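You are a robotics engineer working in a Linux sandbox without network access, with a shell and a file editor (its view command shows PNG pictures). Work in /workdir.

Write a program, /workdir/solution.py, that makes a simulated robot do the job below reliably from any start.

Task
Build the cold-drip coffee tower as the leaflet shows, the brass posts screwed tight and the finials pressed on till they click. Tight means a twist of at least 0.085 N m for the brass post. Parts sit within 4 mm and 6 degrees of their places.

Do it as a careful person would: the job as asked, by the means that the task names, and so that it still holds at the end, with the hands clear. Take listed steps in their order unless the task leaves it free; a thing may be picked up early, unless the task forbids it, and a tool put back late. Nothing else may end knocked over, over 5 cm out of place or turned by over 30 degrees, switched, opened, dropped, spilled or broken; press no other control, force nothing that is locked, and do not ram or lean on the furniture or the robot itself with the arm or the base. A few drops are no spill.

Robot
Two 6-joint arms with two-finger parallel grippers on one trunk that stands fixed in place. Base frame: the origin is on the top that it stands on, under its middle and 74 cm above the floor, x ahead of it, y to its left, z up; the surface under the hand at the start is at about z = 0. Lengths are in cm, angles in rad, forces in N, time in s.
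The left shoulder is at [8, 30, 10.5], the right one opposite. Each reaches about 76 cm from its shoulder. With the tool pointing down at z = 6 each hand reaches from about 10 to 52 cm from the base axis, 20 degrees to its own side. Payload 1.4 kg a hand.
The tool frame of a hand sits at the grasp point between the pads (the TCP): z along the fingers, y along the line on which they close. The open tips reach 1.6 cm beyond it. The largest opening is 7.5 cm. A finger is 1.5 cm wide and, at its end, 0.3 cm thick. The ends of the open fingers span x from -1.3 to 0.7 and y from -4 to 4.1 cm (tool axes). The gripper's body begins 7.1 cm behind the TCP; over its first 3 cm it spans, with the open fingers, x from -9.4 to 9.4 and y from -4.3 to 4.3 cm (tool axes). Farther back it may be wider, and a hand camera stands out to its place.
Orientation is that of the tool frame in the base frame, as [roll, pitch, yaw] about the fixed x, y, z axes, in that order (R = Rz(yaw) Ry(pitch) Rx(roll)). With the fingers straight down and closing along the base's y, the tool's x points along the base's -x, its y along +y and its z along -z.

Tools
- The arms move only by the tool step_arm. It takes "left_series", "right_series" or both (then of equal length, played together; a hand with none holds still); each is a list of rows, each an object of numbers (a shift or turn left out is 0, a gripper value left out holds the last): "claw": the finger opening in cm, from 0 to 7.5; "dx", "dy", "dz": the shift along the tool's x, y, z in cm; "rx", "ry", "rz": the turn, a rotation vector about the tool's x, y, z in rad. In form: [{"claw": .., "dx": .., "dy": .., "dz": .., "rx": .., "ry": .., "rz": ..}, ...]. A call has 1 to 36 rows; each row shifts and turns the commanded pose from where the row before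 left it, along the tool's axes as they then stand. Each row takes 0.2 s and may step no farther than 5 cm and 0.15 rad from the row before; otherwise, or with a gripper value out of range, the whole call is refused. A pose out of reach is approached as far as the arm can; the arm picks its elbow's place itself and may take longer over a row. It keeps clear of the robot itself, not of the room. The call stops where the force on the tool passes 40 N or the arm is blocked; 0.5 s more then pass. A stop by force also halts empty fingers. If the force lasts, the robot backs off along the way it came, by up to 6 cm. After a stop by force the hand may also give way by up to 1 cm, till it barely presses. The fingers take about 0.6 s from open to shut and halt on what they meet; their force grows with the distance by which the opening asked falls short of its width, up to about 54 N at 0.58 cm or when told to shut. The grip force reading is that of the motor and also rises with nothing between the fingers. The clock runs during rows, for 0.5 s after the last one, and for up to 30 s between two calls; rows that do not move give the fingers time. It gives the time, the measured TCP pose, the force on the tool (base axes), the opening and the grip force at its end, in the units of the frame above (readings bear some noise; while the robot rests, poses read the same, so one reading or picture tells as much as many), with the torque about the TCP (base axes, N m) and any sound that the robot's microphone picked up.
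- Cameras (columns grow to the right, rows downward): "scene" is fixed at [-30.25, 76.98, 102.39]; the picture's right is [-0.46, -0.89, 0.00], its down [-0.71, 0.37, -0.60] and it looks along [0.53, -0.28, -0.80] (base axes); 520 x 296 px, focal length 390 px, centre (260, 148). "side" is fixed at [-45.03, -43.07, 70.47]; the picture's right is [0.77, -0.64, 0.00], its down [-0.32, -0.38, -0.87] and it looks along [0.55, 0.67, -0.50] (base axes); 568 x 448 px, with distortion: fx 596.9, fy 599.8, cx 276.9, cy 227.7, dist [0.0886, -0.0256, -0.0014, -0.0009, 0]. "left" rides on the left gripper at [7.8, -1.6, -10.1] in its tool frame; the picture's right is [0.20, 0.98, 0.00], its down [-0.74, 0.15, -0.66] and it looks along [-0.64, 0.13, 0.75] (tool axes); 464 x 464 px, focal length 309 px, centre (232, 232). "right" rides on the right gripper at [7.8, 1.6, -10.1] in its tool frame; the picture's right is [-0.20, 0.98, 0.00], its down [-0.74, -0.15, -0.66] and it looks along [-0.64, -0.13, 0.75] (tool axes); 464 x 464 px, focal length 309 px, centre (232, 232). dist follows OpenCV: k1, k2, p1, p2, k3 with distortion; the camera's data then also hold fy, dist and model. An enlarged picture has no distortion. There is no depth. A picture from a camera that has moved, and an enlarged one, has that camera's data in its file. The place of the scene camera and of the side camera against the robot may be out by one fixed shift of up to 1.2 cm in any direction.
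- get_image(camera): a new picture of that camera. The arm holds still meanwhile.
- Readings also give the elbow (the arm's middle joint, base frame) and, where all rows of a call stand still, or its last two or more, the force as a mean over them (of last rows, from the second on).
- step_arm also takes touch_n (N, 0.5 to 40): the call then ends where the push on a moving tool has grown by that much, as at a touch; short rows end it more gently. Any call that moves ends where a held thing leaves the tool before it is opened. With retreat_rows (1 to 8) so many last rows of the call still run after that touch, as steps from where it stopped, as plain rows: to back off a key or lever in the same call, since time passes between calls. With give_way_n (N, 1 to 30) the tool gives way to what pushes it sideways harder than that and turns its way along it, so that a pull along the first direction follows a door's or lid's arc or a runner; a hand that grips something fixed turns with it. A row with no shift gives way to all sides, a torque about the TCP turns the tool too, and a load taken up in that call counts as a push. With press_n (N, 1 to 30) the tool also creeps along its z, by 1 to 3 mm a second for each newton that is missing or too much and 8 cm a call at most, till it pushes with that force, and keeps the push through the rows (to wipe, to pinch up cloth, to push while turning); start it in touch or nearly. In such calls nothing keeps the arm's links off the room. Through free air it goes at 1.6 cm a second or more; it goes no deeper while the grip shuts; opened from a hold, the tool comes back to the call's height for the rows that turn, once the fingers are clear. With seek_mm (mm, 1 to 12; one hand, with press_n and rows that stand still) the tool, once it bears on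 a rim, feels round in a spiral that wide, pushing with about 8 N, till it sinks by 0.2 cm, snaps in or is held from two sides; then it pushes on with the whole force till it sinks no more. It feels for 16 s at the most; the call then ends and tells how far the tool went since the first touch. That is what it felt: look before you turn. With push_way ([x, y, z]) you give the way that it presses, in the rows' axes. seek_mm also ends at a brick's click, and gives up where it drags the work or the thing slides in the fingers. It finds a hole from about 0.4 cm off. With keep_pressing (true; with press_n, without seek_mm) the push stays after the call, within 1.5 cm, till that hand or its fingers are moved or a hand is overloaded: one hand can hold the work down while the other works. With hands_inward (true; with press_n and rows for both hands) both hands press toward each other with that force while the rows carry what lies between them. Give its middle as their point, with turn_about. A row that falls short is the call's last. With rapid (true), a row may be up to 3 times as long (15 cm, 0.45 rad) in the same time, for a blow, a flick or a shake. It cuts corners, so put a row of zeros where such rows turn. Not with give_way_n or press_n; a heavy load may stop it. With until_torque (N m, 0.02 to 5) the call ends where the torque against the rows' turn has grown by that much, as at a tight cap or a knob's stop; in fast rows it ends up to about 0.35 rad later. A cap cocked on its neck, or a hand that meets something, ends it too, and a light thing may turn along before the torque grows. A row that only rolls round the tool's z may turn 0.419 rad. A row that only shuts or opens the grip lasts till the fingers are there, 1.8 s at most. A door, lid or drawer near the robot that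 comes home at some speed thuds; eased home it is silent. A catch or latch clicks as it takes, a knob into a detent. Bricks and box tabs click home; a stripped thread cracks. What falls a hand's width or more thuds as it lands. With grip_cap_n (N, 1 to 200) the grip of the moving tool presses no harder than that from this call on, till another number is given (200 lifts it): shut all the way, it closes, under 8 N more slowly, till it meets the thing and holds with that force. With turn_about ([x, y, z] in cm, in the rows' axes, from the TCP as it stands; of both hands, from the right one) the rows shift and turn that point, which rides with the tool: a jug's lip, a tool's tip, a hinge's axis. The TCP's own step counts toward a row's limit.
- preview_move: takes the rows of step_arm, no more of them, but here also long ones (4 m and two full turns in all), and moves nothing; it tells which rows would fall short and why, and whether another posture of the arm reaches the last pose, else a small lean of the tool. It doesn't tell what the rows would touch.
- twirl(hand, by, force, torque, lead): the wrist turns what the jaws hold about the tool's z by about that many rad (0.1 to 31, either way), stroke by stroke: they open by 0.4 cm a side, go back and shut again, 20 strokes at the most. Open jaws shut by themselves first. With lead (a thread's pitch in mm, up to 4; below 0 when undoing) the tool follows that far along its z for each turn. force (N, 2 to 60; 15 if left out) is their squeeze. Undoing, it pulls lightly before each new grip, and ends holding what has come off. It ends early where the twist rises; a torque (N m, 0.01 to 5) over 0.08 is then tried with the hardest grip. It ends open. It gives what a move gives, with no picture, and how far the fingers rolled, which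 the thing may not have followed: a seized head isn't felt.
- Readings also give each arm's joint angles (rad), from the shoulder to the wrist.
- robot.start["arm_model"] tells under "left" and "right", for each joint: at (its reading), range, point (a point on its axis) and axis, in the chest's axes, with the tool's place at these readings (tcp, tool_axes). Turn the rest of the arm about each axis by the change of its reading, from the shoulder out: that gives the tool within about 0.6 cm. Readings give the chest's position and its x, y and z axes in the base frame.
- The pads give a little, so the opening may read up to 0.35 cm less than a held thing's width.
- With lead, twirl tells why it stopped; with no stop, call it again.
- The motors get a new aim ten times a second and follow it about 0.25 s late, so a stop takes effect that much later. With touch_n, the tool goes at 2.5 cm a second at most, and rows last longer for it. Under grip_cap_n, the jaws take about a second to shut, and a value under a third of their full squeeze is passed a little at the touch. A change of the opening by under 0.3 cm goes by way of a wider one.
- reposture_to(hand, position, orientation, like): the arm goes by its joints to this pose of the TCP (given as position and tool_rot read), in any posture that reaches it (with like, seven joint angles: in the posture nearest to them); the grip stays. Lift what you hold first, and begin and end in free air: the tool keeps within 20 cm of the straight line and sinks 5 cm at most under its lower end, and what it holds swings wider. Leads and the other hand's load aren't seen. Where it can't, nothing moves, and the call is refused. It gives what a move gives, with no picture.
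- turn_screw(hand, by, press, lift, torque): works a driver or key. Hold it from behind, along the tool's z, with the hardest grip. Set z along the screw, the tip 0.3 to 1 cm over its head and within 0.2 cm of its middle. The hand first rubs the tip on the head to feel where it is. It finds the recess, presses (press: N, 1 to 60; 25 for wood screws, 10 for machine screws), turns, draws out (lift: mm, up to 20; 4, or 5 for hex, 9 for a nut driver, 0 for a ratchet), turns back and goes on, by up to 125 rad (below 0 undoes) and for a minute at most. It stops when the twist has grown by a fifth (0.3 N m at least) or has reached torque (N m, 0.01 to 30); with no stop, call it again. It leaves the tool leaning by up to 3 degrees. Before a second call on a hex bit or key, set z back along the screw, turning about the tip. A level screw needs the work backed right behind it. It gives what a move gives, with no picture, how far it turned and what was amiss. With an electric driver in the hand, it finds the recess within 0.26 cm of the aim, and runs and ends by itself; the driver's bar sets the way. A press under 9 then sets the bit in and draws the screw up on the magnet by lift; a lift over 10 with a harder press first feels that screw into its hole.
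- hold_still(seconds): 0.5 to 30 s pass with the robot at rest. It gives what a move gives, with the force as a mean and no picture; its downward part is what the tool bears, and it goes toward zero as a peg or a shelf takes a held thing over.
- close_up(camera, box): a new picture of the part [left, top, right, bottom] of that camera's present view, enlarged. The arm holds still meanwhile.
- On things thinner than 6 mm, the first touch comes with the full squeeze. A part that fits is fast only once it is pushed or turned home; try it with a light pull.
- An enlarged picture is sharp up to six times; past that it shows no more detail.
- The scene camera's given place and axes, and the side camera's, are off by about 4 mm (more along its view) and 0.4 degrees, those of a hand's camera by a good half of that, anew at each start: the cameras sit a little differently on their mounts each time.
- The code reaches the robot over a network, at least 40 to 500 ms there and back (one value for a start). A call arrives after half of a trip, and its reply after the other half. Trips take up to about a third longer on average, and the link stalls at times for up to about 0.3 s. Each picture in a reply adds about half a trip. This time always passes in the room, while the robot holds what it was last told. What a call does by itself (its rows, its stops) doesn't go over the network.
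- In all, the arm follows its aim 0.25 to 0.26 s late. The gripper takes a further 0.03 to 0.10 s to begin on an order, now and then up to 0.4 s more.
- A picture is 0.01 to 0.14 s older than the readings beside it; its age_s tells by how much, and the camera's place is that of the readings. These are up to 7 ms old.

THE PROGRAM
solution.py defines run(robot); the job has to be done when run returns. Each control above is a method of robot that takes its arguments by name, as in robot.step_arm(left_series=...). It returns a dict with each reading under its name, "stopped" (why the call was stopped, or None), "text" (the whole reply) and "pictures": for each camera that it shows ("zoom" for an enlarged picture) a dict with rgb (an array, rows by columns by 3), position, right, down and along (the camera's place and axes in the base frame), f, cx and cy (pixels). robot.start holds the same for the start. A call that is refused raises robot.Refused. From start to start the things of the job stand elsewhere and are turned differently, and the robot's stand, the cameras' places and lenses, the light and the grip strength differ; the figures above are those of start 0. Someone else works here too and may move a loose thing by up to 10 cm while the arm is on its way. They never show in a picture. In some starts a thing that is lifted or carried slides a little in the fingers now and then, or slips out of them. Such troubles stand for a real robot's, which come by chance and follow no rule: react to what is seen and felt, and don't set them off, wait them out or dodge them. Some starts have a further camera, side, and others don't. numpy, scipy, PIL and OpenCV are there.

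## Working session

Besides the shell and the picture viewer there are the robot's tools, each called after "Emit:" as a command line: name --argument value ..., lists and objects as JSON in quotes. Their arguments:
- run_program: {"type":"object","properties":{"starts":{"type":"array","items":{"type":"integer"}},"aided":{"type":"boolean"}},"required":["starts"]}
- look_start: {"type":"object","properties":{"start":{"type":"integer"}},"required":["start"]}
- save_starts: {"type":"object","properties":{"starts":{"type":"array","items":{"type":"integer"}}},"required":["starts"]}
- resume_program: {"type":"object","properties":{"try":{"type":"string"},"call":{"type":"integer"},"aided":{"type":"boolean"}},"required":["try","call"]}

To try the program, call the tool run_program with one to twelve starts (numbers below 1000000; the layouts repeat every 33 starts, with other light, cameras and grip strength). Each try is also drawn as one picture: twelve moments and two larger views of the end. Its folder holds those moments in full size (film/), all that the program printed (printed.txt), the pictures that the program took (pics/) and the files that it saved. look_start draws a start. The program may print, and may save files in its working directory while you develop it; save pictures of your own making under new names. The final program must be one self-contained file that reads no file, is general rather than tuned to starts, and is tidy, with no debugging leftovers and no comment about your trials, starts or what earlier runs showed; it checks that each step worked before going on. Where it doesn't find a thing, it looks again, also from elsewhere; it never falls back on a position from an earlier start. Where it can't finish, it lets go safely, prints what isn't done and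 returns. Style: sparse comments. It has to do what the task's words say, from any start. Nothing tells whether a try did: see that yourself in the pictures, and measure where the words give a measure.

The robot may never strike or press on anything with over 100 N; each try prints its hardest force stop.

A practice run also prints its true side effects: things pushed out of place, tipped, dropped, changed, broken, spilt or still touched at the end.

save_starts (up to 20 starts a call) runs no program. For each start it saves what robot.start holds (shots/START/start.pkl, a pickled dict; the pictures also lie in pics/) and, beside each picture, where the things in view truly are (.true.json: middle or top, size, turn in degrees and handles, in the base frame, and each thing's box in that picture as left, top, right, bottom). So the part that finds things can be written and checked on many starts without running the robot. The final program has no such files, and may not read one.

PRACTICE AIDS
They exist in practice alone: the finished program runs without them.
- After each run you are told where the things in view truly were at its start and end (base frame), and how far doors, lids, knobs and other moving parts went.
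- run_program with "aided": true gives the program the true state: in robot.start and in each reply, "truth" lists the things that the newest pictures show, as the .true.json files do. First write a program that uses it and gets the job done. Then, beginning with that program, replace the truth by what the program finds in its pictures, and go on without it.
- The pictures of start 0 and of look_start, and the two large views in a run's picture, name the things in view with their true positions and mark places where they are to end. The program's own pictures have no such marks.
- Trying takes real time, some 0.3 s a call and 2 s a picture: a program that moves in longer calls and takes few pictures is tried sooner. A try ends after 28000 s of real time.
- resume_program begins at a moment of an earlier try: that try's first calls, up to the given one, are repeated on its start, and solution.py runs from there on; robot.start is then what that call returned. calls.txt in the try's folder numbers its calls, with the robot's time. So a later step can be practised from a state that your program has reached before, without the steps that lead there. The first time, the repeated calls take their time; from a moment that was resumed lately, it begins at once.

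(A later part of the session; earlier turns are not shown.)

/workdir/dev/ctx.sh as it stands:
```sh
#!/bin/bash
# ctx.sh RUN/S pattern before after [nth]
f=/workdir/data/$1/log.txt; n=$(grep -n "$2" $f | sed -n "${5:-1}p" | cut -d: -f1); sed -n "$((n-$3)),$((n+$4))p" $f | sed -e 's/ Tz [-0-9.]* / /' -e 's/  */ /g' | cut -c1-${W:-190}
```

```bash
cd /workdir && grep -h "out of reach" data/026/*/log.txt | grep -v "^##" | sed -e 's/.*as far as the arm can://' | cut -c1-200 | sort | uniq -c | sort -rn | head -30; cat src/a_geom.py | sed -n 1,337p
```

```text
      2 <run_path>.Blocked: the left arm was stopped: out of reach
      2  row 5 (row 5: the arm would meet the robot's body; short by 0.5 cm and 0.0 rad)
      2  row 2 (row 2: the arm would meet the robot's body; short by 0.7 cm and 0.0 rad)
      2     raise Blocked(f'the {arm.side} arm was stopped: {reply["stopped"] or "out of reach"}')
      1  row 7 (row 7: joint 4 at its end (1 is at the shoulder); short by 1.1 cm and 0.035 rad) | stops so far: 1, the hardest at 46 N
      1  row 7 (row 7: joint 4 at its end (1 is at the shoulder); short by 0.5 cm and 0.035 rad) | stops so far: 1, the hardest at 46 N
      1  row 5 (row 5: the arm would meet the robot's body; short by 0.7 cm and 0.0 rad)
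      1  row 3 (row 3: the arm would meet the robot's body; short by 1.2 cm and 0.0 rad)
      1  row 3 (row 3: the arm would meet the robot's body; short by 0.8 cm and 0.0 rad)
      1  row 3 (row 3: the arm would meet the robot's body; short by 0.7 cm and 0.0 rad)
      1  row 3 (row 3: the arm would meet the robot's body; short by 0.6 cm and 0.0 rad)
      1  row 2 (row 2: the arm would meet the robot's body; short by 1.0 cm and 0.0 rad)
      1  row 2 (row 2: the arm would meet the robot's body; short by 0.9 cm and 0.0 rad)
      1  row 2 (row 2: the arm would meet the robot's body; short by 0.8 cm and 0.017 rad)
      1  row 2 (row 2: the arm would meet the robot's body; short by 0.8 cm and 0.0 rad)
      1  row 2 (row 2: the arm would meet the robot's body; short by 0.5 cm and 0.0 rad)
      1  row 2 (row 2: the arm would meet the robot's body; short by 0.4 cm and 0.0 rad)
      1  row 10 (row 10: joint 4 at its end (1 is at the shoulder); short by 0.5 cm and 0.07 rad) | stops so far: 1, the hardest at 46 N
      1  row 1 (row 1: the arm would meet the robot's body; short by 1.0 cm and 0.0 rad)
      1  row 1 (row 1: the arm would meet the robot's body; short by 0.9 cm and 0.052 rad) | stops so far: 1, the hardest at 46 N
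      1  row 1 (row 1: the arm would meet the robot's body; short by 0.8 cm and 0.017 rad) | stops so far: 1, the hardest at 46 N
      1  row 1 (row 1: the arm would meet the robot's body; short by 0.6 cm and 0.017 rad)
      1  row 1 (row 1: the arm would meet the robot's body; short by 0.6 cm and 0.0 rad)
      1  row 1 (row 1: the arm would meet the robot's body; short by 0.5 cm and 0.017 rad)
      1  row 1 (row 1: the arm would meet the robot's body; short by 0.4 cm and 0.0 rad)
      1  row 1 (row 1: the arm would meet the robot's body; short by 0.3 cm and 0.0 rad)
      1  row 1 (row 1: joint 4 at its end (1 is at the shoulder); short by 1.0 cm and 0.0 rad) | stops so far: 1, the hardest at 46 N
"""Builds the cold-drip coffee tower.

Every part is a known solid of revolution. One Kalman filter holds the poses of the parts, the cameras and the
errors of both arms, and is corrected by matching the parts' outlines to edges in the pictures. Each part is
looked at, gripped, lined up by sight over its seat, set down by feel and checked. Lengths are in cm.
"""
import contextlib
import copy
import functools
import itertools

import cv2
import numpy as np
from numpy.linalg import norm
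from scipy.linalg import block_diag
from scipy.optimize import linear_sum_assignment
from scipy.spatial import ConvexHull, KDTree
from scipy.spatial.transform import Rotation

DEG = np.pi / 180
UP = np.array([0.0, 0.0, 1.0])


# ---------------------------------------------------------------- rigid motions

def rot(vector):
    return cv2.Rodrigues(np.array(vector, float))[0]


def rotvec(R):
    return Rotation.from_matrix(R).as_rotvec()


def rx(a):
    c, s = np.cos(a), np.sin(a)
    return np.array([[1, 0, 0], [0, c, -s], [0, s, c]])


def ry(a):
    c, s = np.cos(a), np.sin(a)
    return np.array([[c, 0, s], [0, 1, 0], [-s, 0, c]])


def rz(a):
    c, s = np.cos(a), np.sin(a)
    return np.array([[c, -s, 0], [s, c, 0], [0, 0, 1]])


def frame(R=np.eye(3), p=(0, 0, 0)):
    M = np.eye(4)
    M[:3, :3], M[:3, 3] = R, p
    return M


def at(p, yaw=0.0):
    return frame(rz(yaw), p)


def inverse(M):
    return frame(M[:3, :3].T, -M[:3, :3].T @ M[:3, 3])


def apply(M, X):
    return np.asarray(X, float) @ M[:3, :3].T + M[:3, 3]


def raised(M, height):
    return frame(M[:3, :3], M[:3, 3] + UP * height)


def about(point, vector):
    R = rot(vector)
    return frame(R, point - R @ point)


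def between(A, B, u):
    return frame(A[:3, :3] @ rot(u * rotvec(A[:3, :3].T @ B[:3, :3])), A[:3, 3] + u * (B[:3, 3] - A[:3, 3]))


def skew(p):
    return np.array([[0, -p[2], p[1]], [p[2], 0, -p[0]], [-p[1], p[0], 0]])


def adjoint(M):
    """Carries a small motion (shift, turn) from the frame M to the frame that M is given in."""
    A = np.zeros((6, 6))
    A[:3, :3] = A[3:, 3:] = M[:3, :3]
    A[:3, 3:] = skew(M[:3, 3]) @ M[:3, :3]
    return A


def wrap(angle, period=2 * np.pi):
    return (angle + period / 2) % period - period / 2


def yaw_of(M):
    return np.arctan2(M[1, 0], M[0, 0])


def tilt_of(M):
    return np.arccos(np.clip(M[2, 2], -1, 1))


def lies(M):
    return tilt_of(M) > 60 * DEG


def unit(v):
    return v / (norm(v, axis=-1, keepdims=True) + 1e-12)


def circle(radius, count):
    a = np.arange(count) * 2 * np.pi / count
    return radius * np.c_[np.cos(a), np.sin(a)]


# ---------------------------------------------------------------- the arms

SIDES = {'left': 1, 'right': -1}
WRIST_TO_TOOL = np.array([[0, 0, 1.0], [0, 1, 0], [-1, 0, 0]])
TCP_OFFSET = np.array([4.4, 0, 16.63])
UPPER_ARM, FOREARM, WRIST = 26.4, np.array([24.5, 0, 6.0]), 7.4
LIMITS = np.array([[-2.58, 2.58], [-1.535, 2.059], [-1.535, 1.483], [-1.535, 1.535], [-1.535, 1.535], [-2.059, 2.059]])
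OPEN, PINCH = 7.5, (-0.1, 0, 0.8)


def foot_of(side):
    return np.array([6, 30.0 * SIDES[side], 10.5])


def links(side, q):
    """The frames of the six joints and of the tool."""
    turns = (rz(q[0]), ry(q[1]), ry(q[2]), ry(q[3]), rz(q[4]), rx(q[5]), WRIST_TO_TOOL)
    shifts = (foot_of(side), (2, 0, 0), (0, 0, UPPER_ARM), FOREARM, (WRIST, 0, 0), (0, 0, 0), WRIST_TO_TOOL @ TCP_OFFSET)
    return list(itertools.accumulate(map(frame, turns, shifts), np.matmul))


def joint_twists(frames):
    axes = np.array([M[:3, k] for M, k in zip(frames, (2, 1, 1, 1, 2, 0))])
    return np.c_[np.cross([M[:3, 3] for M in frames[:6]], axes), axes].T


def joints_for(side, M):
    """The joint angles that put the tool at M, or None."""
    w = M[:3, 3] - M[:3, :3] @ TCP_OFFSET - foot_of(side)
    swing = np.arctan2(w[1], w[0])
    N = rz(-swing) @ M[:3, :3] @ WRIST_TO_TOOL.T
    pitch = np.arctan2(-N[2, 0], N[0, 0])
    u, v = np.hypot(w[0], w[1]) - 2 - WRIST * np.cos(pitch), w[2] + WRIST * np.sin(pitch)
    d = np.hypot(u, v)
    c = (UPPER_ARM ** 2 + d * d - FOREARM @ FOREARM) / (2 * UPPER_ARM * d)
    if abs(c) > 1:
        return None
    shoulder = np.arctan2(u, v) - np.arccos(c)
    fore = np.arctan2(UPPER_ARM * np.cos(shoulder) - v, u - UPPER_ARM * np.sin(shoulder)) + np.arctan2(FOREARM[2], FOREARM[0])
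    return np.array([swing, shoulder, fore - shoulder, pitch - fore, np.arcsin(np.clip(N[1, 0], -1, 1)),
                     np.arctan2(-N[1, 2], N[1, 1])])


def slack(q):
    return -1.0 if q is None else min((q - LIMITS[:, 0]).min(), (LIMITS[:, 1] - q).min())


def hand_pose(p, heading, lean):
    """The tool at p with its closing line level and its fingers leaning towards heading."""
    return frame(rz(heading) @ ry(np.pi / 2 - lean) @ WRIST_TO_TOOL, p)


def heading_of(M):
    return np.arctan2(-M[0, 1], M[1, 1])


def bearing(side, p):
    return np.arctan2(*(np.asarray(p)[:2] - foot_of(side)[:2])[::-1])


class Block:
    """A convex piece of the robot or the room."""

    def __init__(self, corners):
        self.corners = np.array(corners, float)
        hull = ConvexHull(self.corners)
        self.corners, self.planes = self.corners[hull.vertices], np.unique(np.round(hull.equations, 5), axis=0)
        self.centre = (self.corners.min(0) + self.corners.max(0)) / 2
        self.radius = norm(self.corners - self.centre, axis=1).max()
        edges = np.vstack([np.linspace(*hull.points[face[[k, k - 1]]], 20) for face in hull.simplices for k in range(3)])
        self.samples = edges[np.unique(np.round(edges / 2.5), axis=0, return_index=True)[1]]

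    def distance(self, X):
        return (X @ self.planes[:, :3].T + self.planes[:, 3]).max(1)

    def hides(self, X, eye, margin):
        a = X @ self.planes[:, :3].T + self.planes[:, 3] - margin
        b = self.planes[:, :3] @ eye + self.planes[:, 3] - margin
        if b.max() < 1:
            return np.zeros(len(X), bool)
        with np.errstate(all='ignore'):
            t = a / (a - b)
        enter, leave = np.where(a > 0, t, 0).max(1), np.where(b > 0, t, 1).min(1)
        return (enter < leave) & ~((a > 0) & (b > 0)).any(1)


def box(x, y, z):
    return list(itertools.product(x, y, z))


def rod(a, b, radius):
    a, b = np.array(a, float), np.array(b, float)
    across = np.linalg.svd((b - a)[None])[2][1:]
    return [p + r for p in (a, b) for r in circle(radius * 1.05, 8) @ across]


def finger(sign):
    tip, waist, root = box((-0.6, 0.7), (0, 0.3), [1.6]), box((-3.2, 0.7), (0, 0.8), [-1.1]), box((-8.6, 0.7), (0.1, 2.7), [-6.3])
    return [Block(np.array(piece) * [1, sign, 1]) for piece in (tip + waist, waist + root)]


FINGERS = {1: finger(1), -1: finger(-1)}
PALM = [Block(box((-9.4, 1.0), (-4.8, 4.8), (-9.0, -6.3))), Block(rod((-4.4, 0, -9), (-4.4, 0, -20), 3.4))]
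HAND_CAMERA = {side: [Block(box((7.3, 10.2), (-1.6 * s - 1.4, -1.6 * s + 1.4), (-12.7, -9.7))),
                      Block(rod((0, 0, -9), (8.7, -1.6 * s, -11.6), 0.9))] for side, s in SIDES.items()}
LINK_BLOCKS = [Block(rod((0, 0, -10.4), (1, 0, 3.6), 4.8)), Block(box((-3.6, 3.6), (-4.2, 4.2), (0, 30))),
               Block(box((-3.5, 8), (-4.2, 4.2), (-3.6, 8.5)) + box([27.5], (-3.6, 3.6), (2.8, 9.4))),
               Block(box((-2, 11), (-4.2, 4.2), (-3.4, 3.6)) + box((3.5, 11), (-3.2, 3.2), [10]))]


def arm_blocks(side, frames, width):
    """The pieces of an arm, each with its frame."""
    tool = frames[6]
    pieces = [(block, tool @ at((0, sign * width / 2, 0))) for sign in (1, -1) for block in FINGERS[sign]]
    return pieces + [(block, tool) for block in PALM + HAND_CAMERA[side]] + list(zip(LINK_BLOCKS, frames))


MAST = [Block(rod((0, 0, 0), (0, 0, 9), 5.4)), Block(rod((1, 0, 8), (-16, 0, 55), 2.6)), Block(box((-19, -6), (-6, 6), (54, 68)))]


# ---------------------------------------------------------------- the parts

def solid(z0, z1, r0, r1=None, bore=0.0, edges='bts', xy=(0, 0)):
    """A frustum. Its edges that show: b bottom, t top, s sides, i top of the bore, j bottom of the bore."""
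    return (*xy, z0, z1, r0, r0 if r1 is None else r1, bore, edges)


def post(shoulder, top):
    return [solid(0, shoulder, 0.85), solid(shoulder, top - 0.43, 0.4, edges='s'), solid(top - 0.43, top, 0.4, 0.23, edges='ts')]


def cap(radius, bore):
    return [solid(0, 0.7, radius - 0.51, radius - 0.33, bore=bore, edges='bs'), solid(0.7, 1.7, radius, bore=bore, edges='btsi')]


def footed_glass(radius, foot, height):
    return [solid(0, 0.3, 1.79, 1.9, edges='b'), solid(0.3, foot, 1.9, edges='s'),
            solid(foot, height, radius, bore=radius - 0.25, edges='btsi')]


BOLTS = circle(5.5, 3)
RACK = [(kind, (x, y, 0.8)) for kind, y in (('brass', -2.8), ('black', 2.8)) for x in (-8.75, -3.25, 2.25)] + [('valve', (8.75, 0, 1.1))]
SHAPES = {
    'base': [solid(0, 1.25, 8.6, edges='b'), solid(1.25, 2.4, 8.6, bore=2.92, edges='btsi')]
    + [solid(2.4, 3.55, 0.29, edges='s', xy=xy) for xy in BOLTS],
    'deck': [solid(0, 1.0, 7.0, bore=2.0, edges='btsij')] + [solid(1.0, 1.0, 0.47, edges='t', xy=xy) for xy in BOLTS],
    'brass': post(9.2, 11.8),
    'black': post(8.8, 11.0),
    'valve': [solid(0, 1.7, 0.3, edges='s'), solid(1.7, 2.15, 0.9, edges='bt'), solid(2.15, 7.5, 0.26, edges='s'),
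              solid(7.5, 9.0, 0.49, edges='bs'), solid(9.0, 9.4, 0.49, 0.3, edges='ts')],
    'finial': [solid(0, 1.55, 0.9, edges='bs'), solid(1.55, 2.2, 0.9, 0.51, edges='ts')],
    'beaker': [solid(0, 7.4, 2.8, bore=2.55, edges='btsi')],
    'narrow': footed_glass(2.4, 1.55, 6.6),
    'wide': footed_glass(2.9, 1.75, 7.2),
    'collar': cap(2.8, 1.22),
    'spreader': cap(2.4, 0.31),
    'lid': cap(2.9, 0.73),
    'filter': [solid(0, 0.3, 2.0, edges='bt'), solid(0.3, 2.6, 0.3, edges='s'), solid(2.6, 3.7, 0.54)],
    'rack': [solid(0, 0.8, 3.4, xy=(x, y)) for x in (-8.75, -3.25, 2.25, 8.75) for y in (-2.8, 2.8)] + [solid(0.8, 2.8, 1.2, xy=(8.75, 0))],
}
GLASSES = ('beaker', 'narrow', 'wide')
HEIGHT = {kind: max(s[3] for s in shape) for kind, shape in SHAPES.items()}
RADIUS = {kind: max(s[4] for s in shape) for kind, shape in SHAPES.items()}
LYING = {'valve': 93.4 * DEG, 'filter': 113.2 * DEG, **dict.fromkeys(('brass', 'black', 'finial', *GLASSES), 90 * DEG)}


def lift_of(kind, tilt):
    """The height of a part's origin when it is tilted and touches the table."""
    return max(r * np.sin(tilt) - z * np.cos(tilt) for s in SHAPES[kind] for z, r in zip(s[2:4], s[4:6]))


def outline(kind, eye, focal, gap):
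    """Points on the edges that a part shows to the eye (in its own frame), and the edges' directions there."""
    points, ways = [], []
    for x, y, z0, z1, r0, r1, bore, edges in SHAPES[kind]:
        d = eye - [x, y, (z0 + z1) / 2]
        per_cm, level = focal / norm(d) / gap, np.hypot(d[0], d[1])
        for edge in edges:
            if edge == 's':
                cosine = ((r0 + r1) / 2 + (r1 - r0) / (z1 - z0) * d[2]) / level
                if abs(cosine) > 0.95:
                    continue
                count = int(np.clip((z1 - z0) * per_cm * level / norm(d), 1, 40))
                u = (np.arange(count)[:, None] + 0.5) / count * 0.9 + 0.05
                for a in np.arctan2(d[1], d[0]) + np.array([-1, 1]) * np.arccos(cosine):
                    low = np.array([x + r0 * np.cos(a), y + r0 * np.sin(a), z0])
                    way = np.array([x + r1 * np.cos(a), y + r1 * np.sin(a), z1]) - low
                    points.append(low + u * way)
                    ways.append(np.tile(unit(way), (count, 1)))
            else:
                r, z = {'b': (r0, z0), 't': (r1, z1), 'i': (bore, z1), 'j': (bore, z0)}[edge]
                ring = circle(1, int(np.clip(6.3 * r * per_cm, 6, 140)))
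                points.append(np.c_[[x, y] + r * ring, np.full(len(ring), z)])
                ways.append(np.c_[-ring[:, 1], ring[:, 0], np.zeros(len(ring))])
    return np.vstack(points), np.vstack(ways)


def hidden_by(kind, X, eye, margin=0.03):
    """Which points the part hides from the eye (all in its own frame)."""
    hidden, D = np.zeros(len(X), bool), eye - X
    for x, y, z0, z1, r0, r1, bore, _ in SHAPES[kind]:
        if z1 == z0:
            continue
        P, r = X[:, :2] - [x, y], min(r0, r1) - margin
        with np.errstate(all='ignore'):
            ta, tb = (z0 + margin - X[:, 2]) / D[:, 2], (z1 - margin - X[:, 2]) / D[:, 2]
            a, b = (D[:, :2] ** 2).sum(1), (P * D[:, :2]).sum(1)
            root = np.sqrt(b * b - a * ((P * P).sum(1) - r * r))
            enter = np.maximum(np.maximum(np.minimum(ta, tb), (-b - root) / a), 0)
            leave = np.minimum(np.minimum(np.maximum(ta, tb), (-b + root) / a), 1)
            through = enter < leave
            if bore:
                ends = [norm(P + D[:, :2] * t[:, None], axis=1) for t in (enter, leave)]
                through &= np.maximum(*ends) > bore + margin
        hidden |= through
    return hidden


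def on_silhouette(kind, X, way, eye):
    aside = 0.15 * unit(np.cross(way, X - eye))
    return ~(hidden_by(kind, 2 * (X + aside) - eye, eye) & hidden_by(kind, 2 * (X - aside) - eye, eye))
```

```bash
cd /workdir && ls runs/026_start25/ runs/026_start25/film | head -40; cat runs/026_start25/printed.txt | tail -5
```

```text
runs/026_start25/:
calls.txt
ck00.pkl
ck01.pkl
ck02.pkl
ck03.pkl
ck04.pkl
ck05.pkl
ck06.pkl
ck07.pkl
ck08.pkl
ck09.pkl
ck10.pkl
ck11.pkl
ck12.pkl
ck13.pkl
ck14.pkl
ck15.pkl
ck16.pkl
ck17.pkl
ck18.pkl
film
film.png
log.txt
looks
moves.pkl
pics
printed.txt
solution.py
views

runs/026_start25/film:
00_0s.png
01_48s.png
02_87s.png
03_134s.png
04_206s.png
05_291s.png
06_365s.png
07_510s.png
Stopped: the lid has to be taken anew
steps 18 calls 701 pics 174 cpu 109
```

```bash
cd /workdir && ls -t dev my | head -90 | tr '\n' ' '; echo; grep -l preview_move dev/* my/* runs/*/solution.py 2>/dev/null | head; W=220 dev/ctx.sh 026/16 "out of reach" 12 10
```

```text
dev: wrap.py mock_lie.py lie_eval.py lk.py mock.py exp7.py slide_eval.py cal.py exp6.py zoom.py slides.py ctx.sh sum.sh mocks.sh keep.sh exp5.py ed.py mk.py off.py exp4.py tour6.py mock0.py tour5.py exp3.py exp2.py lib1.py exp1.py tour4.py tour3.py geo.json ba1.py ba2.py ba.py geo.py tour2.py tour1.py base.py  my: t.png t3.png t2.png t1.png a.png b.png k2.py k1.py sh1.py crop.py t15.py t14.py t13.py t12.py det19.pkl det1.pkl t11.py t6.py t10.py t9.py t8b.py t8.py t7.py t5.py cal17.pkl cal30.pkl cal27.pkl t4.py cal13.pkl cal7.pkl cal6.pkl cal4.pkl cal23.pkl cal3.pkl cal21.pkl cal1.pkl cal19.pkl res.pkl s7.png s6.png s2.png s1.png t3.py t2.py t1.py fr2.py fr.py m.py kin.py layouts.json 
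dev/exp7.py
runs/005_start0/solution.py
runs/025_start16/solution.py
 < confirm None miss [ 0.01 0.11 -0.06] tilt 0.2 cpu0.3
STEP 7 filter call 339 t 805.5 cpu 64
 > carry Place(filter [ 14.52 -33.41 0.02]) Place(filter [36.47 7.07 12.89])
 > plan Place(filter [ 14.52 -33.41 0.02]) Place(filter [36.47 7.07 12.89])
## no way to carry the filter; trying again
 > carry Place(filter [ 14.52 -33.41 0.02]) Place(filter [36.47 7.07 12.89])
 > plan Place(filter [ 14.52 -33.41 0.02]) Place(filter [36.47 7.07 12.89])
 < plan [St(r filter h-54 lean10 cost7.6 at [ 14.52 -33.41 0.02]) .. St(r filter h84 lean10 cost0.5 at [16.4 2.4 0. ])] cpu2.3
 > take St(r filter h-54 lean10 cost7.6 at [ 14.52 -33.41 0.02])
 340 t814 step r n1 claw 3.5 [36.08, 7.19, 22.01] F [-2.1, -1.9, -2.6] w 3.46 0.2 
 341 t819 step r n20 claw 3.5 [14.3, -33.42, 13.81] F [0.8, -0.2, 1.6] w 3.46 0.0 
 342 look right f309 cpu0.2 filteL:0.74/40 
 343 t822 step r n8 [14.29, -33.63, 7.78] F [-0.3, 0.0, 1.3] w 3.46 0.0 right hand out of reach, approached as far as the arm can: row 5 (row 5: the arm would meet the robot's body; short by 0.5 cm and 0.0 rad)
 344 t824 step r n5 [14.43, -33.75, 13.8] F [-0.4, 1.3, -2.6] w 3.46 0.1 
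## the right arm was stopped: out of reach; trying again
 > carry Place(filter [ 14.56 -33.45 0.02]) Place(filter [36.48 7.06 12.89])
 > plan Place(filter [ 14.56 -33.45 0.02]) Place(filter [36.48 7.06 12.89])
 < plan [St(r filter h-54 lean10 cost7.6 at [ 14.56 -33.45 0.02]) .. St(r filter h48 lean10 cost0.6 at [16.4 2.4 0. ])] cpu2.4
 > take St(r filter h-54 lean10 cost7.6 at [ 14.56 -33.45 0.02])
 345 t828 step r n1 claw 3.5 [14.21, -33.72, 13.81] F [0.1, 0.3, -1.3] w 3.46 0.0 
 346 look right f309 cpu0.1 filteL:0.83/40 
 347 t831 step r n8 [14.18, -33.7, 7.99] F [0.5, 0.4, 0.4] w 3.46 0.1 right hand out of reach, approached as far as the arm can: row 5 (row 5: the arm would meet the robot's body; short by 0.5 cm and 0.0 rad)
 348 t833 step r n5 [14.43, -33.77, 13.69] F [-1.4, -1.0, -1.5] w 3.46 0.0 
```

```bash
cd /workdir && W=220 dev/ctx.sh 026/32 "out of reach" 8 14; echo ------; grep -n "^##\|^STEP\| > \(take\|set_down\|tighten\|find_tower\|put_aside\)\|SURVEY" data/026/26/log.txt | cut -c1-200 | head -60
```

```text
 > carry Place(valve [22.91 28.98 1.12]) Place(valve [36.91 -2.95 21.18])
 > plan Place(valve [22.91 28.98 1.12]) Place(valve [36.91 -2.95 21.18])
 < plan [St(l valve h-36 lean45 cost0.5 at [22.91 28.98 1.12]) .. St(l valve h-54 lean45 cost1.5 at [36.91 -2.95 21.18])] cpu0.4
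 > take St(l valve h-36 lean45 cost0.5 at [22.91 28.98 1.12])
 567 t1251 step l n11 claw 3.4 [22.24, 29.05, 18.28] F [1.1, -0.9, 1.7] w 3.43 0.0 
 568 look left f309 cpu0.4 baseB:0.91/80 deckB:0.89/63 deckB:0.82/86 collaB:0.84/53 lidL:0.90/63 beakeB:0.96/34 narroB:0.82/34 wideB:0.83/57 spreaB:0.88/50 finiaB:0.79/45 finiaB:0.72/66 finiaB:0.88/45 brassB:0.91/55 bras
 569 t1254 step l n7 [22.49, 29.14, 12.93] F [-0.4, 1.2, 2.1] w 3.43 0.0 
 570 look left f309 cpu0.4 baseB:0.92/81 deckB:0.87/66 deckB:0.91/41 collaB:0.81/53 lidL:0.85/49 beakeB:0.95/36 narroB:0.84/56 wideB:0.81/35 spreaB:0.81/39 brassB:0.95/63 brassB:0.94/61 brassB:0.85/66 blackB:0.94/75 blac
 571 t1257 step l n5 [22.39, 28.97, 11.21] F [0.7, 1.1, 1.9] w 3.43 0.1 left hand out of reach, approached as far as the arm can: row 3 (row 3: the arm would meet the robot's body; short by 0.7 cm and 0.0 rad)
 572 t1259 step l n6 [22.5, 29.09, 18.08] F [0.3, -1.6, -1.7] w 3.43 0.0 
## the left arm was stopped: out of reach; trying again
 > carry Place(valve [22.92 29. 1.12]) Place(valve [36.88 -3. 21.18])
 > plan Place(valve [22.92 29. 1.12]) Place(valve [36.88 -3. 21.18])
 < plan [St(l valve h-37 lean45 cost0.5 at [22.92 29. 1.12]) .. St(l valve h-54 lean45 cost1.7 at [36.88 -3. 21.18])] cpu0.5
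 > take St(l valve h-37 lean45 cost0.5 at [22.92 29. 1.12])
 573 t1261 step l n1 claw 3.4 [22.4, 29.17, 18.21] F [0.1, -2.3, -2.1] w 3.43 0.1 
 574 look left f309 cpu0.4 baseB:0.92/81 deckB:0.89/63 deckB:0.84/85 collaB:0.82/55 lidL:0.91/62 beakeB:0.95/35 narroB:0.80/34 wideB:0.83/56 spreaB:0.88/50 finiaB:0.82/45 finiaB:0.73/66 finiaB:0.89/45 brassB:0.91/55 bras
 575 t1264 step l n6 [22.32, 29.37, 12.98] F [-0.1, 0.3, 2.2] w 3.43 0.1 
 576 look left f309 cpu0.5 baseB:0.91/81 deckB:0.88/67 deckB:0.91/42 collaB:0.80/54 lidL:0.87/49 beakeB:0.96/36 narroB:0.85/56 wideB:0.77/34 spreaB:0.83/39 brassB:0.94/62 brassB:0.93/61 brassB:0.86/65 blackB:0.93/75 blac
 577 t1266 step l n5 [22.28, 29.19, 10.98] F [-0.2, 1.8, 2.0] w 3.43 0.2 left hand out of reach, approached as far as the arm can: row 3 (row 3: the arm would meet the robot's body; short by 0.6 cm and 0.0 rad)
 578 t1269 step l n6 [22.45, 29.19, 18.16] F [0.5, -0.1, -2.2] w 3.43 0.0 
## the left arm was stopped: out of reach; trying again
 > carry Place(valve [22.93 29.02 1.13]) Place(valve [36.88 -3.01 21.19])
------
21:SURVEY 20 t 32.4 pics 13 cpu 11 Part(base [31.62 -7.85 -0.  ] tilt 0.1) Part(deck [39.11 26.6   1.38] tilt 0.1) Part(deck [39.34  9.55  1.4 ] tilt 0.1) Part(collar [ 5.97 -9.84 -0.02] tilt 0.2) Par
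22:STEP 0 brass call 20 t 32.4 cpu 11
26: > take St(r brass h70 lean22 cost0.7 at [26.41  7.58  0.81])
34: > set_down St(r brass h36 lean22 cost0.6 at [37.12 -7.86  2.72])
59: > tighten Part(brass [37.15 -7.84  2.33] tilt 2.9)
64:## the brass is not where it was; trying again
74: > tighten Part(brass [37.36 -7.86  2.51] tilt 3.4)
110:STEP 1 brass call 83 t 199.3 cpu 21
114: > take St(r brass h36 lean22 cost0.6 at [37.11 -7.85  2.44])
120: > set_down St(r brass h-42 lean22 cost0.3 at [ 26.  -45.6   0. ])
127:## the right arm was stopped: stopped in row 6 (right hand): the force on the tool passed its limit at 46 N (the readings are from after the stop); the commanded pose is now the measured one; tryi
128: > set_down St(r brass h-36 lean0 cost1.9 at [37.1  -7.88  2.75])
132: > find_tower right
153:## the tower is not where it was; trying again
154: > set_down St(r brass h30 lean8 cost0.6 at [37.09 -7.95  2.75])
156:## the right arm was stopped: out of reach; trying again
157: > put_aside right
158: > set_down St(r brass h-18 lean8 cost0.4 at [ 26.  -45.6   0. ])
164:## the right arm was stopped: out of reach; trying again
165: > set_down St(r brass h-78 lean-19 cost1.5 at [37.08 -7.94  2.75])
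167:## the right arm was stopped: out of reach; trying again
168: > set_down St(r brass h150 lean-19 cost1.5 at [37.08 -7.94  2.75])
172: > find_tower right
194:## the tower is not where it was; trying again
195: > put_aside right
196: > set_down St(r brass h-54 lean-30 cost1.6 at [16.4 -2.4  0. ])
203:## the brass is not seen in the fingers; trying again
204: > put_aside right
205: > set_down St(r brass h-54 lean-30 cost2.8 at [16.4 -2.4  0. ])
236:## the brass has to be taken anew; trying again
267: > take St(l brass h-81 lean28 cost0.5 at [26.49 13.08  0.76])
277: > set_down St(l brass h-90 lean28 cost1.7 at [37.04 -7.99  2.75])
281: > find_tower left
300:## the tower is not where it was; trying again
301: > set_down St(l brass h-78 lean29 cost1.1 at [37.06 -8.    2.76])
306: > find_tower left
325:## the tower is not where it was; trying again
326: > set_down St(l brass h-60 lean29 cost1.0 at [37.06 -7.99  2.76])
331: > find_tower left
351:## the tower is not where it was; trying again
352: > put_aside left
353: > set_down St(l brass h-36 lean29 cost0.7 at [11.6  2.4  0. ])
428: > put_aside left
```

```bash
cd /workdir && sed -n 52,128p data/026/26/log.txt | sed -e 's/ Tz [-0-9.]* / /' -e 's/  */ /g' | cut -c1-210; sed -n 283,287p src/f_bench.py
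```

```text
 40 t70 step r n4 [37.0, -7.75, 11.13] F [1.2, 1.4, 2.0] w 1.57 53.7 
 < lower True off [ 0.32 0.07 -0.07] h -0.07 tilt 0.6 cpu0.0
 41 t71 step r n1 claw 3.3 [36.97, -7.7, 11.11] F [-0.4, -0.8, 0.6] w 3.28 0.0 
 42 t73 step r n6 [37.25, -7.88, 18.06] F [-3.9, -1.8, -3.2] w 3.28 0.1 
 > confirm right Part(brass [37.07 -7.88 2.76] tilt 0.2) Place(brass [37.07 -7.88 2.76])
 43 look right f309 cpu0.3 baseB:0.96/16 deckL:0.81/32 deckL:0.82/89 narroL:0.62/100 brassB:0.79/90 
 < confirm None miss [ 0.07 0.04 -0.42] tilt 3.1 cpu0.3
 > tighten Part(brass [37.15 -7.84 2.33] tilt 2.9)
 > plan_strokes Part(brass [37.15 -7.84 2.33] tilt 2.9)
 < plan_strokes St(r brass h85 lean0 cost1.8 at [37.19 -7.83 2.33])[145.41 -54.59] cpu0.3
 44 t77 step r n11 claw 3.3 [37.4, -9.05, 17.29] F [0.2, -0.5, 0.9] w 3.28 0.1 
 45 look right f309 cpu0.5 baseB:0.91/49 deckL:0.82/50 deckL:0.74/65 narroL:0.66/100 brassL:0.72/100 brassL:0.61/29 blackL:0.72/65 blackL:0.67/100 blackL:0.66/100 brassB:0.26/87 
## the brass is not where it was; trying again
 > confirm right Part(brass [37.13 -7.85 2.34] tilt 2.9) Place(brass [37.06 -7.92 2.76])
 46 look right f309 cpu0.6 baseB:0.92/48 deckL:0.83/50 deckL:0.76/67 narroL:0.67/100 brassL:0.75/100 brassL:0.62/30 blackL:0.74/65 blackL:0.66/100 blackL:0.66/100 brassB:0.32/95 
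 > peek None 45
 47 t82 step r n8 [29.57, -5.2, 16.62] F [3.2, 2.8, 1.7] w 3.28 0.0 
 48 look right f309 cpu0.4 baseB:0.93/56 deckL:0.81/36 deckL:0.78/59 narroL:0.51/66 brassL:0.78/100 brassL:0.70/100 brassL:0.73/72 blackL:0.75/83 blackL:0.67/44 blackL:0.92/37 valveL:0.69/100 
 > peek None 45
 49 t85 step r n5 [26.71, -3.0, 14.09] F [2.7, 2.7, 1.8] w 3.28 0.0 
 50 look right f309 cpu0.3 baseB:0.88/46 deckL:0.83/52 deckL:0.79/80 narroL:0.51/55 brassL:0.83/100 brassL:0.77/100 brassL:0.70/76 blackL:0.78/74 blackL:0.90/10 valveL:0.66/24 
 < confirm None miss [ 0.28 0.08 -0.25] tilt 3.6 cpu1.6
 > tighten Part(brass [37.36 -7.86 2.51] tilt 3.4)
 > plan_strokes Part(brass [37.36 -7.86 2.51] tilt 3.4)
 < plan_strokes St(r brass h45 lean4 cost1.7 at [37.46 -7.85 2.51])[145.16 -54.84] cpu0.3
 51 t88 step r n8 claw 4.1 [36.91, -8.51, 17.96] F [-3.6, -2.4, -3.3] w 4.1 0.1 
 52 look right f309 cpu0.2 baseB:0.92/42 deckL:0.80/64 deckL:0.77/84 narroL:0.60/100 brassL:0.65/100 
 53 t91 step r n8 [36.91, -7.45, 10.85] F [4.2, 2.0, 2.1] w 4.1 0.1 
 54 t95 step r n15 [37.29, -7.5, 10.86] F [1.3, 1.9, 0.9] w 4.1 0.0 
 55 t96 step r n1 claw 0.0 {'grip_cap_n': 200} [37.27, -7.5, 10.87] F [2.6, 3.2, 1.5] w 1.6 54.0 
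 56 t105 step r n28 {'until_torque': 0.12} [36.77, -7.6, 10.76] F [3.4, 2.0, 1.2] w 1.59 54.1 
 57 t107 step r n1 claw 4.1 [36.76, -7.57, 10.73] F [0.6, 0.9, 0.5] w 4.11 0.1 
 58 t113 step r n28 [37.29, -7.43, 10.96] F [2.8, 3.6, 1.5] w 4.11 0.1 
 59 t114 step r n1 claw 0.0 {'grip_cap_n': 200} [37.22, -7.5, 10.97] F [3.1, 3.8, 1.0] w 1.6 53.8 
 60 t124 step r n28 {'until_torque': 0.12} [36.83, -7.61, 10.82] F [0.1, -0.9, 0.3] w 1.59 53.6 
 61 t125 step r n1 claw 4.1 [36.77, -7.66, 10.76] F [3.0, 1.7, 0.8] w 4.04 0.2 
 62 t131 step r n28 [37.18, -7.4, 10.9] F [3.6, 4.0, 0.6] w 4.04 0.0 
 63 t133 step r n1 claw 0.0 {'grip_cap_n': 200} [37.17, -7.49, 10.89] F [0.4, -0.1, -0.2] w 1.62 54.0 
 64 t141 step r n28 {'until_torque': 0.12} [36.88, -7.67, 10.77] F [2.5, -0.3, 0.8] w 1.62 54.1 
 65 t142 step r n1 claw 4.1 [36.91, -7.63, 10.76] F [2.2, 1.9, 0.6] w 4.09 0.0 
 66 t149 step r n28 [37.35, -7.26, 10.98] F [3.3, 3.7, 1.0] w 4.09 0.1 
 67 t150 step r n1 claw 0.0 {'grip_cap_n': 200} [37.23, -7.46, 10.95] F [3.7, 3.3, 2.1] w 1.56 54.2 
 68 t159 step r n28 {'until_torque': 0.12} [36.86, -7.62, 10.81] F [2.7, 1.4, 0.8] w 1.56 53.9 
 69 t160 step r n1 claw 4.1 [36.91, -7.64, 10.71] F [4.2, 2.4, 1.3] w 4.12 0.2 
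 70 t166 step r n28 [37.32, -7.35, 10.92] F [3.2, 3.3, 2.4] w 4.12 0.0 
 71 t168 step r n1 claw 0.0 {'grip_cap_n': 200} [37.27, -7.45, 10.93] F [0.1, 1.1, 0.1] w 1.62 54.3 
 72 t176 step r n28 {'until_torque': 0.12} [36.84, -7.59, 10.8] F [2.3, 0.4, 2.0] w 1.61 54.0 
 73 t178 step r n1 claw 4.1 [36.83, -7.58, 10.79] F [0.2, -0.5, -0.2] w 4.05 0.0 
 74 t185 step r n28 [37.42, -7.38, 10.99] F [4.3, 3.3, 0.6] w 4.05 0.0 
 75 t186 step r n1 claw 0.0 {'grip_cap_n': 200} [37.31, -7.5, 10.96] F [0.4, 1.4, -0.1] w 1.6 53.5 
 76 t190 step r n28 {'until_torque': 0.12} [37.17, -7.7, 10.9] F [1.0, 1.7, 1.2] w 1.59 53.8 stopped in row 11 (right hand): the torque grew by the amount asked; the commanded pose is now the measured one stopp
 77 t191 step r n1 claw 4.1 [37.27, -7.75, 10.88] F [1.7, 1.0, 0.8] w 4.08 0.1 
 78 t192 step r n1 claw 0.0 {'grip_cap_n': 200} [37.2, -7.73, 10.9] F [1.7, 0.9, 0.1] w 1.6 53.2 
 79 t194 step r n20 {'until_torque': 0.16} [37.19, -7.76, 10.89] F [0.8, 3.2, 2.8] w 1.6 54.3 stopped in row 4 (right hand): the torque grew by the amount asked; the commanded pose is now the measured one stopp
 80 t195 step r n1 claw 4.1 [37.3, -7.84, 10.89] F [-1.4, 0.0, -0.4] w 4.13 0.1 
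 81 t197 step r n6 [37.29, -7.86, 10.94] F [-4.5, -3.6, -2.2] w 4.13 0.1 
 82 t199 step r n6 [36.62, -8.65, 17.62] F [4.1, 4.0, 2.8] w 4.13 0.0 
 83 look right f309 cpu0.2 baseB:0.92/47 deckL:0.80/72 deckL:0.78/77 narroL:0.61/100 brassL:0.73/100 
STEP 1 brass call 83 t 199.3 cpu 21
 > carry Place(brass [37.11 -7.85 2.44]) Place(brass [ 26. -45.6 0. ])
 > plan Place(brass [37.11 -7.85 2.44]) Place(brass [ 26. -45.6 0. ])
 < plan [St(r brass h36 lean22 cost0.6 at [37.11 -7.85 2.44]) .. St(r brass h-42 lean22 cost0.3 at [ 26. -45.6 0. ])] cpu0.8
 > take St(r brass h36 lean22 cost0.6 at [37.11 -7.85 2.44])
 84 t204 step r n5 claw 4.1 [36.77, -7.96, 17.95] F [4.6, 2.7, 2.6] w 4.13 0.0 
 85 look right f309 cpu0.2 baseB:0.95/19 deckL:0.88/34 deckL:0.81/95 narroL:0.61/100 brassL:0.76/100 
 86 t208 step r n8 [36.86, -7.71, 10.86] F [-0.9, -0.4, 1.8] w 4.13 0.0 
 87 t209 step r n1 claw 0.0 {'grip_cap_n': 200} [36.89, -7.73, 10.86] F [2.5, 0.3, 3.6] w 1.59 54.4 
 88 t211 step r n6 [36.26, -9.07, 17.08] F [-5.3, -5.0, -22.1] w 1.6 54.0 
 > set_down St(r brass h-42 lean22 cost0.3 at [ 26. -45.6 0. ])
 89 t215 step r n16 [24.66, -45.31, 16.83] F [4.9, -2.3, -9.8] w 1.6 54.2 
 90 look right f309 cpu0.6 beakeL:0.95/20 brassH:0.71/75 wideL:0.31/100 
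 held est-true [ 0.19 -0.38 -0.14] tilt est 18.8 true 21 true [25.5, -45.8, 14.1]
 91 t219 step r n9 [24.62, -44.41, 13.4] F [-2.9, -6.3, 38.9] w 1.67 54.1 
 92 t220 step r n8 [24.57, -44.43, 13.04] F [-2.8, -1.2, 12.8] w 1.64 54.4 stopped in row 6 (right hand): the force on the tool passed its limit at 46 N (the readings are from after the stop); the commanded pos
 93 t222 step r n5 [24.71, -45.21, 17.38] F [3.7, -3.2, -14.8] w 1.64 53.7 stops so far: 1, the hardest at 46 N
## the right arm was stopped: stopped in row 6 (right hand): the force on the tool passed its limit at 46 N (the readings are from after the stop); the commanded pose is now the measured one; trying again
 > set_down St(r brass h-36 lean0 cost1.9 at [37.1 -7.88 2.75])
            if line.quality > 0.55 and line.part.ray is not None and norm(unit(line.ray) - line.part.ray) > 0.2:
                self.trust(line.part)
            elif line.part.matched and line.part.ray is None:
                line.part.trusted = line.part.pose()
        for line in plain:
```

```bash
cd /workdir && sed -n 26,51p data/026/26/log.txt | sed -e 's/ Tz [-0-9.]* / /' -e 's/  */ /g' | cut -c1-210; cat my/m.py; python my/m.py my/t.png 3 560 data/026/26/views/00{36,38,43,45,48,50}.jpg
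```

```text
 > take St(r brass h70 lean22 cost0.7 at [26.41 7.58 0.81])
 21 t40 step l n18 [34.38, 30.0, 50.1] F [-0.2, -0.8, -0.7] w 7.51 0.0 
 22 t41 step r n1 claw 4.1 [16.94, -6.4, 15.12] F [0.3, -1.4, -1.0] w 4.11 0.1 
 23 t44 step r n12 claw 4.1 [26.37, 7.62, 17.99] F [-2.3, -4.9, -2.2] w 4.11 0.1 
 24 look right f309 cpu0.3 deckL:0.82/86 deckL:0.80/100 brassL:0.68/89 brassL:0.63/100 brassL:0.73/38 blackL:0.67/58 blackL:0.73/72 blackL:0.73/63 valveL:0.72/100 
 25 t48 step r n8 [26.07, 7.87, 9.6] F [0.5, 1.1, 1.5] w 4.11 0.1 
 26 t49 step r n1 claw 0.0 {'grip_cap_n': 200} [26.18, 7.87, 9.57] F [-0.9, -0.5, 1.8] w 1.57 54.2 
 27 t51 step r n7 [26.27, 7.55, 17.91] F [-2.5, -4.8, -5.1] w 1.57 53.9 
 > set_down St(r brass h36 lean22 cost0.6 at [37.12 -7.86 2.72])
 28 t54 step r n7 [36.92, -7.95, 17.3] F [3.2, 3.7, 0.4] w 1.57 53.6 
 29 look right f309 cpu0.4 baseB:0.94/25 deckL:0.86/31 deckL:0.80/90 narroL:0.59/100 brassH:0.82/67 
 held est-true [0.32 0.2 0.04] tilt est 2.1 true 1 true [36.8, -8.0, 14.7]
 30 t56 step r n5 [36.62, -7.89, 13.72] F [3.2, 2.1, 0.1] w 1.57 54.2 
 31 t58 step r n5 [36.86, -8.01, 12.5] F [0.7, 0.1, 0.5] w 1.57 54.4 
 32 look right f772 cpu0.4 baseB:0.89/21 deckL:0.84/9 narroL:0.59/33 brassH:0.78/31 
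 held est-true [ 0.36 0.2 -0.05] tilt est 0.7 true 1 true [36.7, -8.1, 10.0]
 33 t60 step r n2 [36.6, -7.81, 12.38] F [3.3, 2.1, 0.3] w 1.57 54.0 
 34 look right f776 cpu0.4 baseB:0.91/21 deckL:0.81/9 narroL:0.61/30 brassH:0.80/31 
 held est-true [ 0.34 0.24 -0.02] tilt est 0.6 true 1 true [36.6, -8.1, 9.8]
 35 t62 step r n2 [36.76, -7.95, 12.42] F [3.2, 1.4, 0.4] w 1.57 54.1 
 36 look right f772 cpu0.5 baseB:0.90/21 deckL:0.84/9 narroL:0.61/31 brassH:0.80/32 
 held est-true [ 0.29 0.18 -0.09] tilt est 0.2 true 1 true [36.7, -8.0, 9.9]
 < line_up None off [-0.09 0.03 1.15] h 1.15 tilt 0.2 cpu1.4
 37 t65 step r n4 [36.76, -7.88, 12.13] F [2.9, 1.7, 0.4] w 1.57 54.0 
 38 t67 step r n4 [36.85, -7.94, 11.65] F [1.8, 2.1, 0.3] w 1.57 53.8 
 39 t68 step r n4 [36.77, -7.83, 11.41] F [-0.5, -0.9, 0.9] w 1.57 54.3 
import sys,glob,cv2,numpy as np
# usage: m.py out cols size files...
out,cols,size=sys.argv[1],int(sys.argv[2]),int(sys.argv[3]);fs=sys.argv[4:]
rows=(len(fs)+cols-1)//cols
ims=[]
for f in fs:
    im=cv2.imread(f);s=size/im.shape[1]
    im=cv2.resize(im,None,fx=s,fy=s,interpolation=cv2.INTER_AREA if s<1 else cv2.INTER_CUBIC)
    cv2.putText(im,f.split('/')[-1][:-4],(3,14),0,0.5,(0,255,255),1);ims.append(im)
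h=max(i.shape[0] for i in ims)
M=np.zeros((rows*h,cols*size,3),np.uint8)
for j,im in enumerate(ims): M[j//cols*h:j//cols*h+im.shape[0],j%cols*size:j%cols*size+im.shape[1]]=im[:,:size]
cv2.imwrite(out,M)[ WARN:0@0.014] global loadsave.cpp:275 findDecoder imread_('data/026/26/views/0038.jpg'): can't open/read file: check file path/integrity
Traceback (most recent call last):
  File "/workdir/my/m.py", line 7, in <module>
    im=cv2.imread(f);s=size/im.shape[1]
                            ^^^^^^^^
AttributeError: 'NoneType' object has no attribute 'shape'
```

View /workdir/my/t.png

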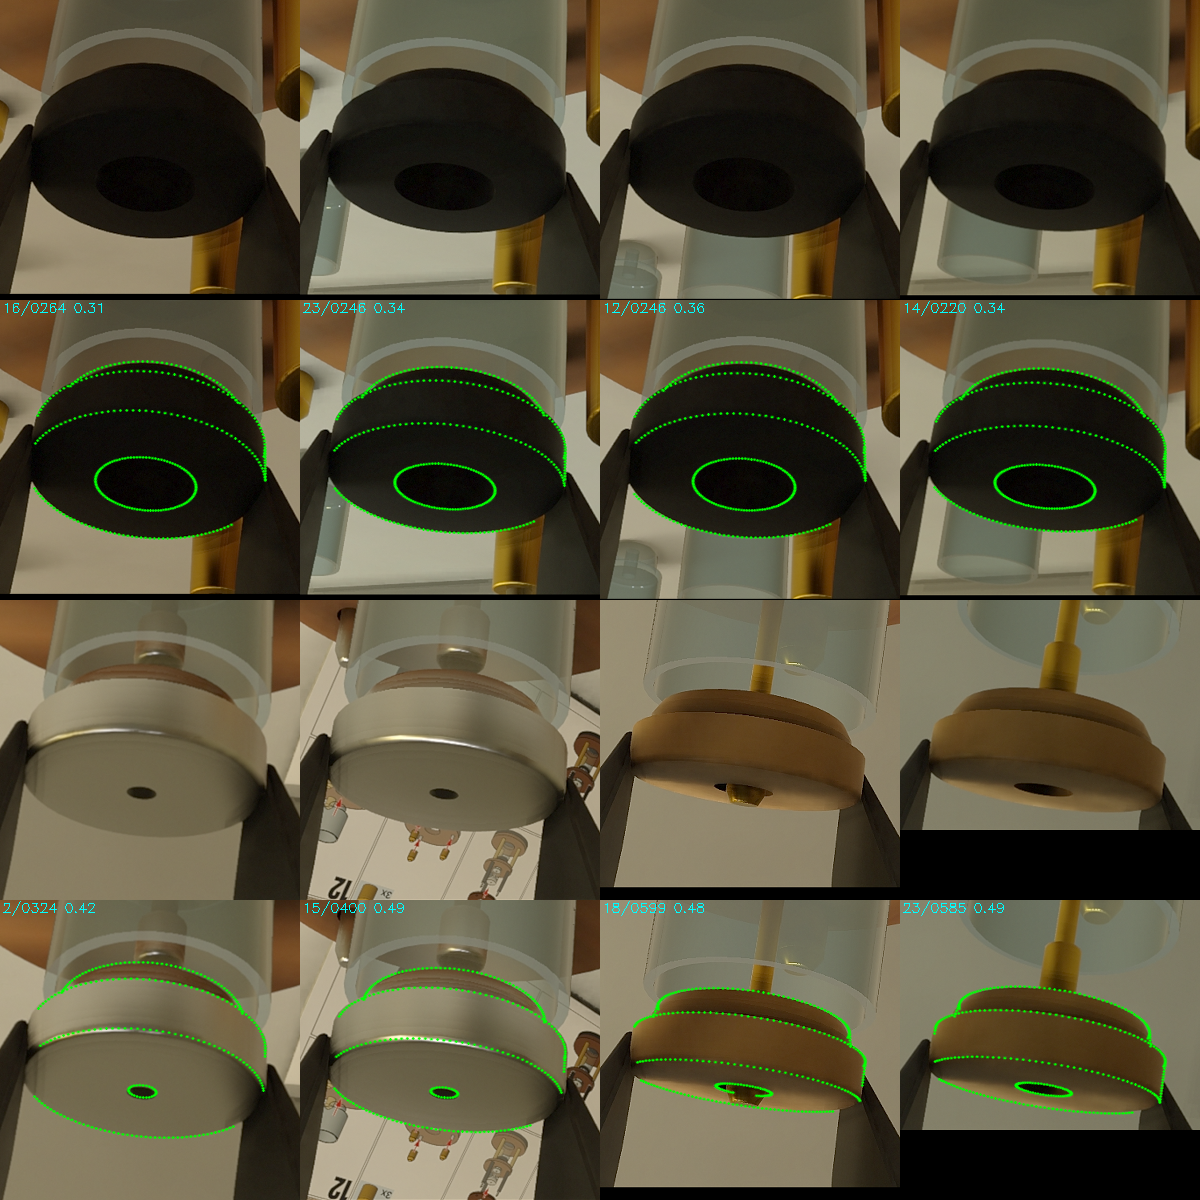

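```bash
cd /workdir && python my/m.py my/t.png 3 500 data/026/26/views/00{36,43,45,48,50,52}.jpg
```

```text
(no output)
```

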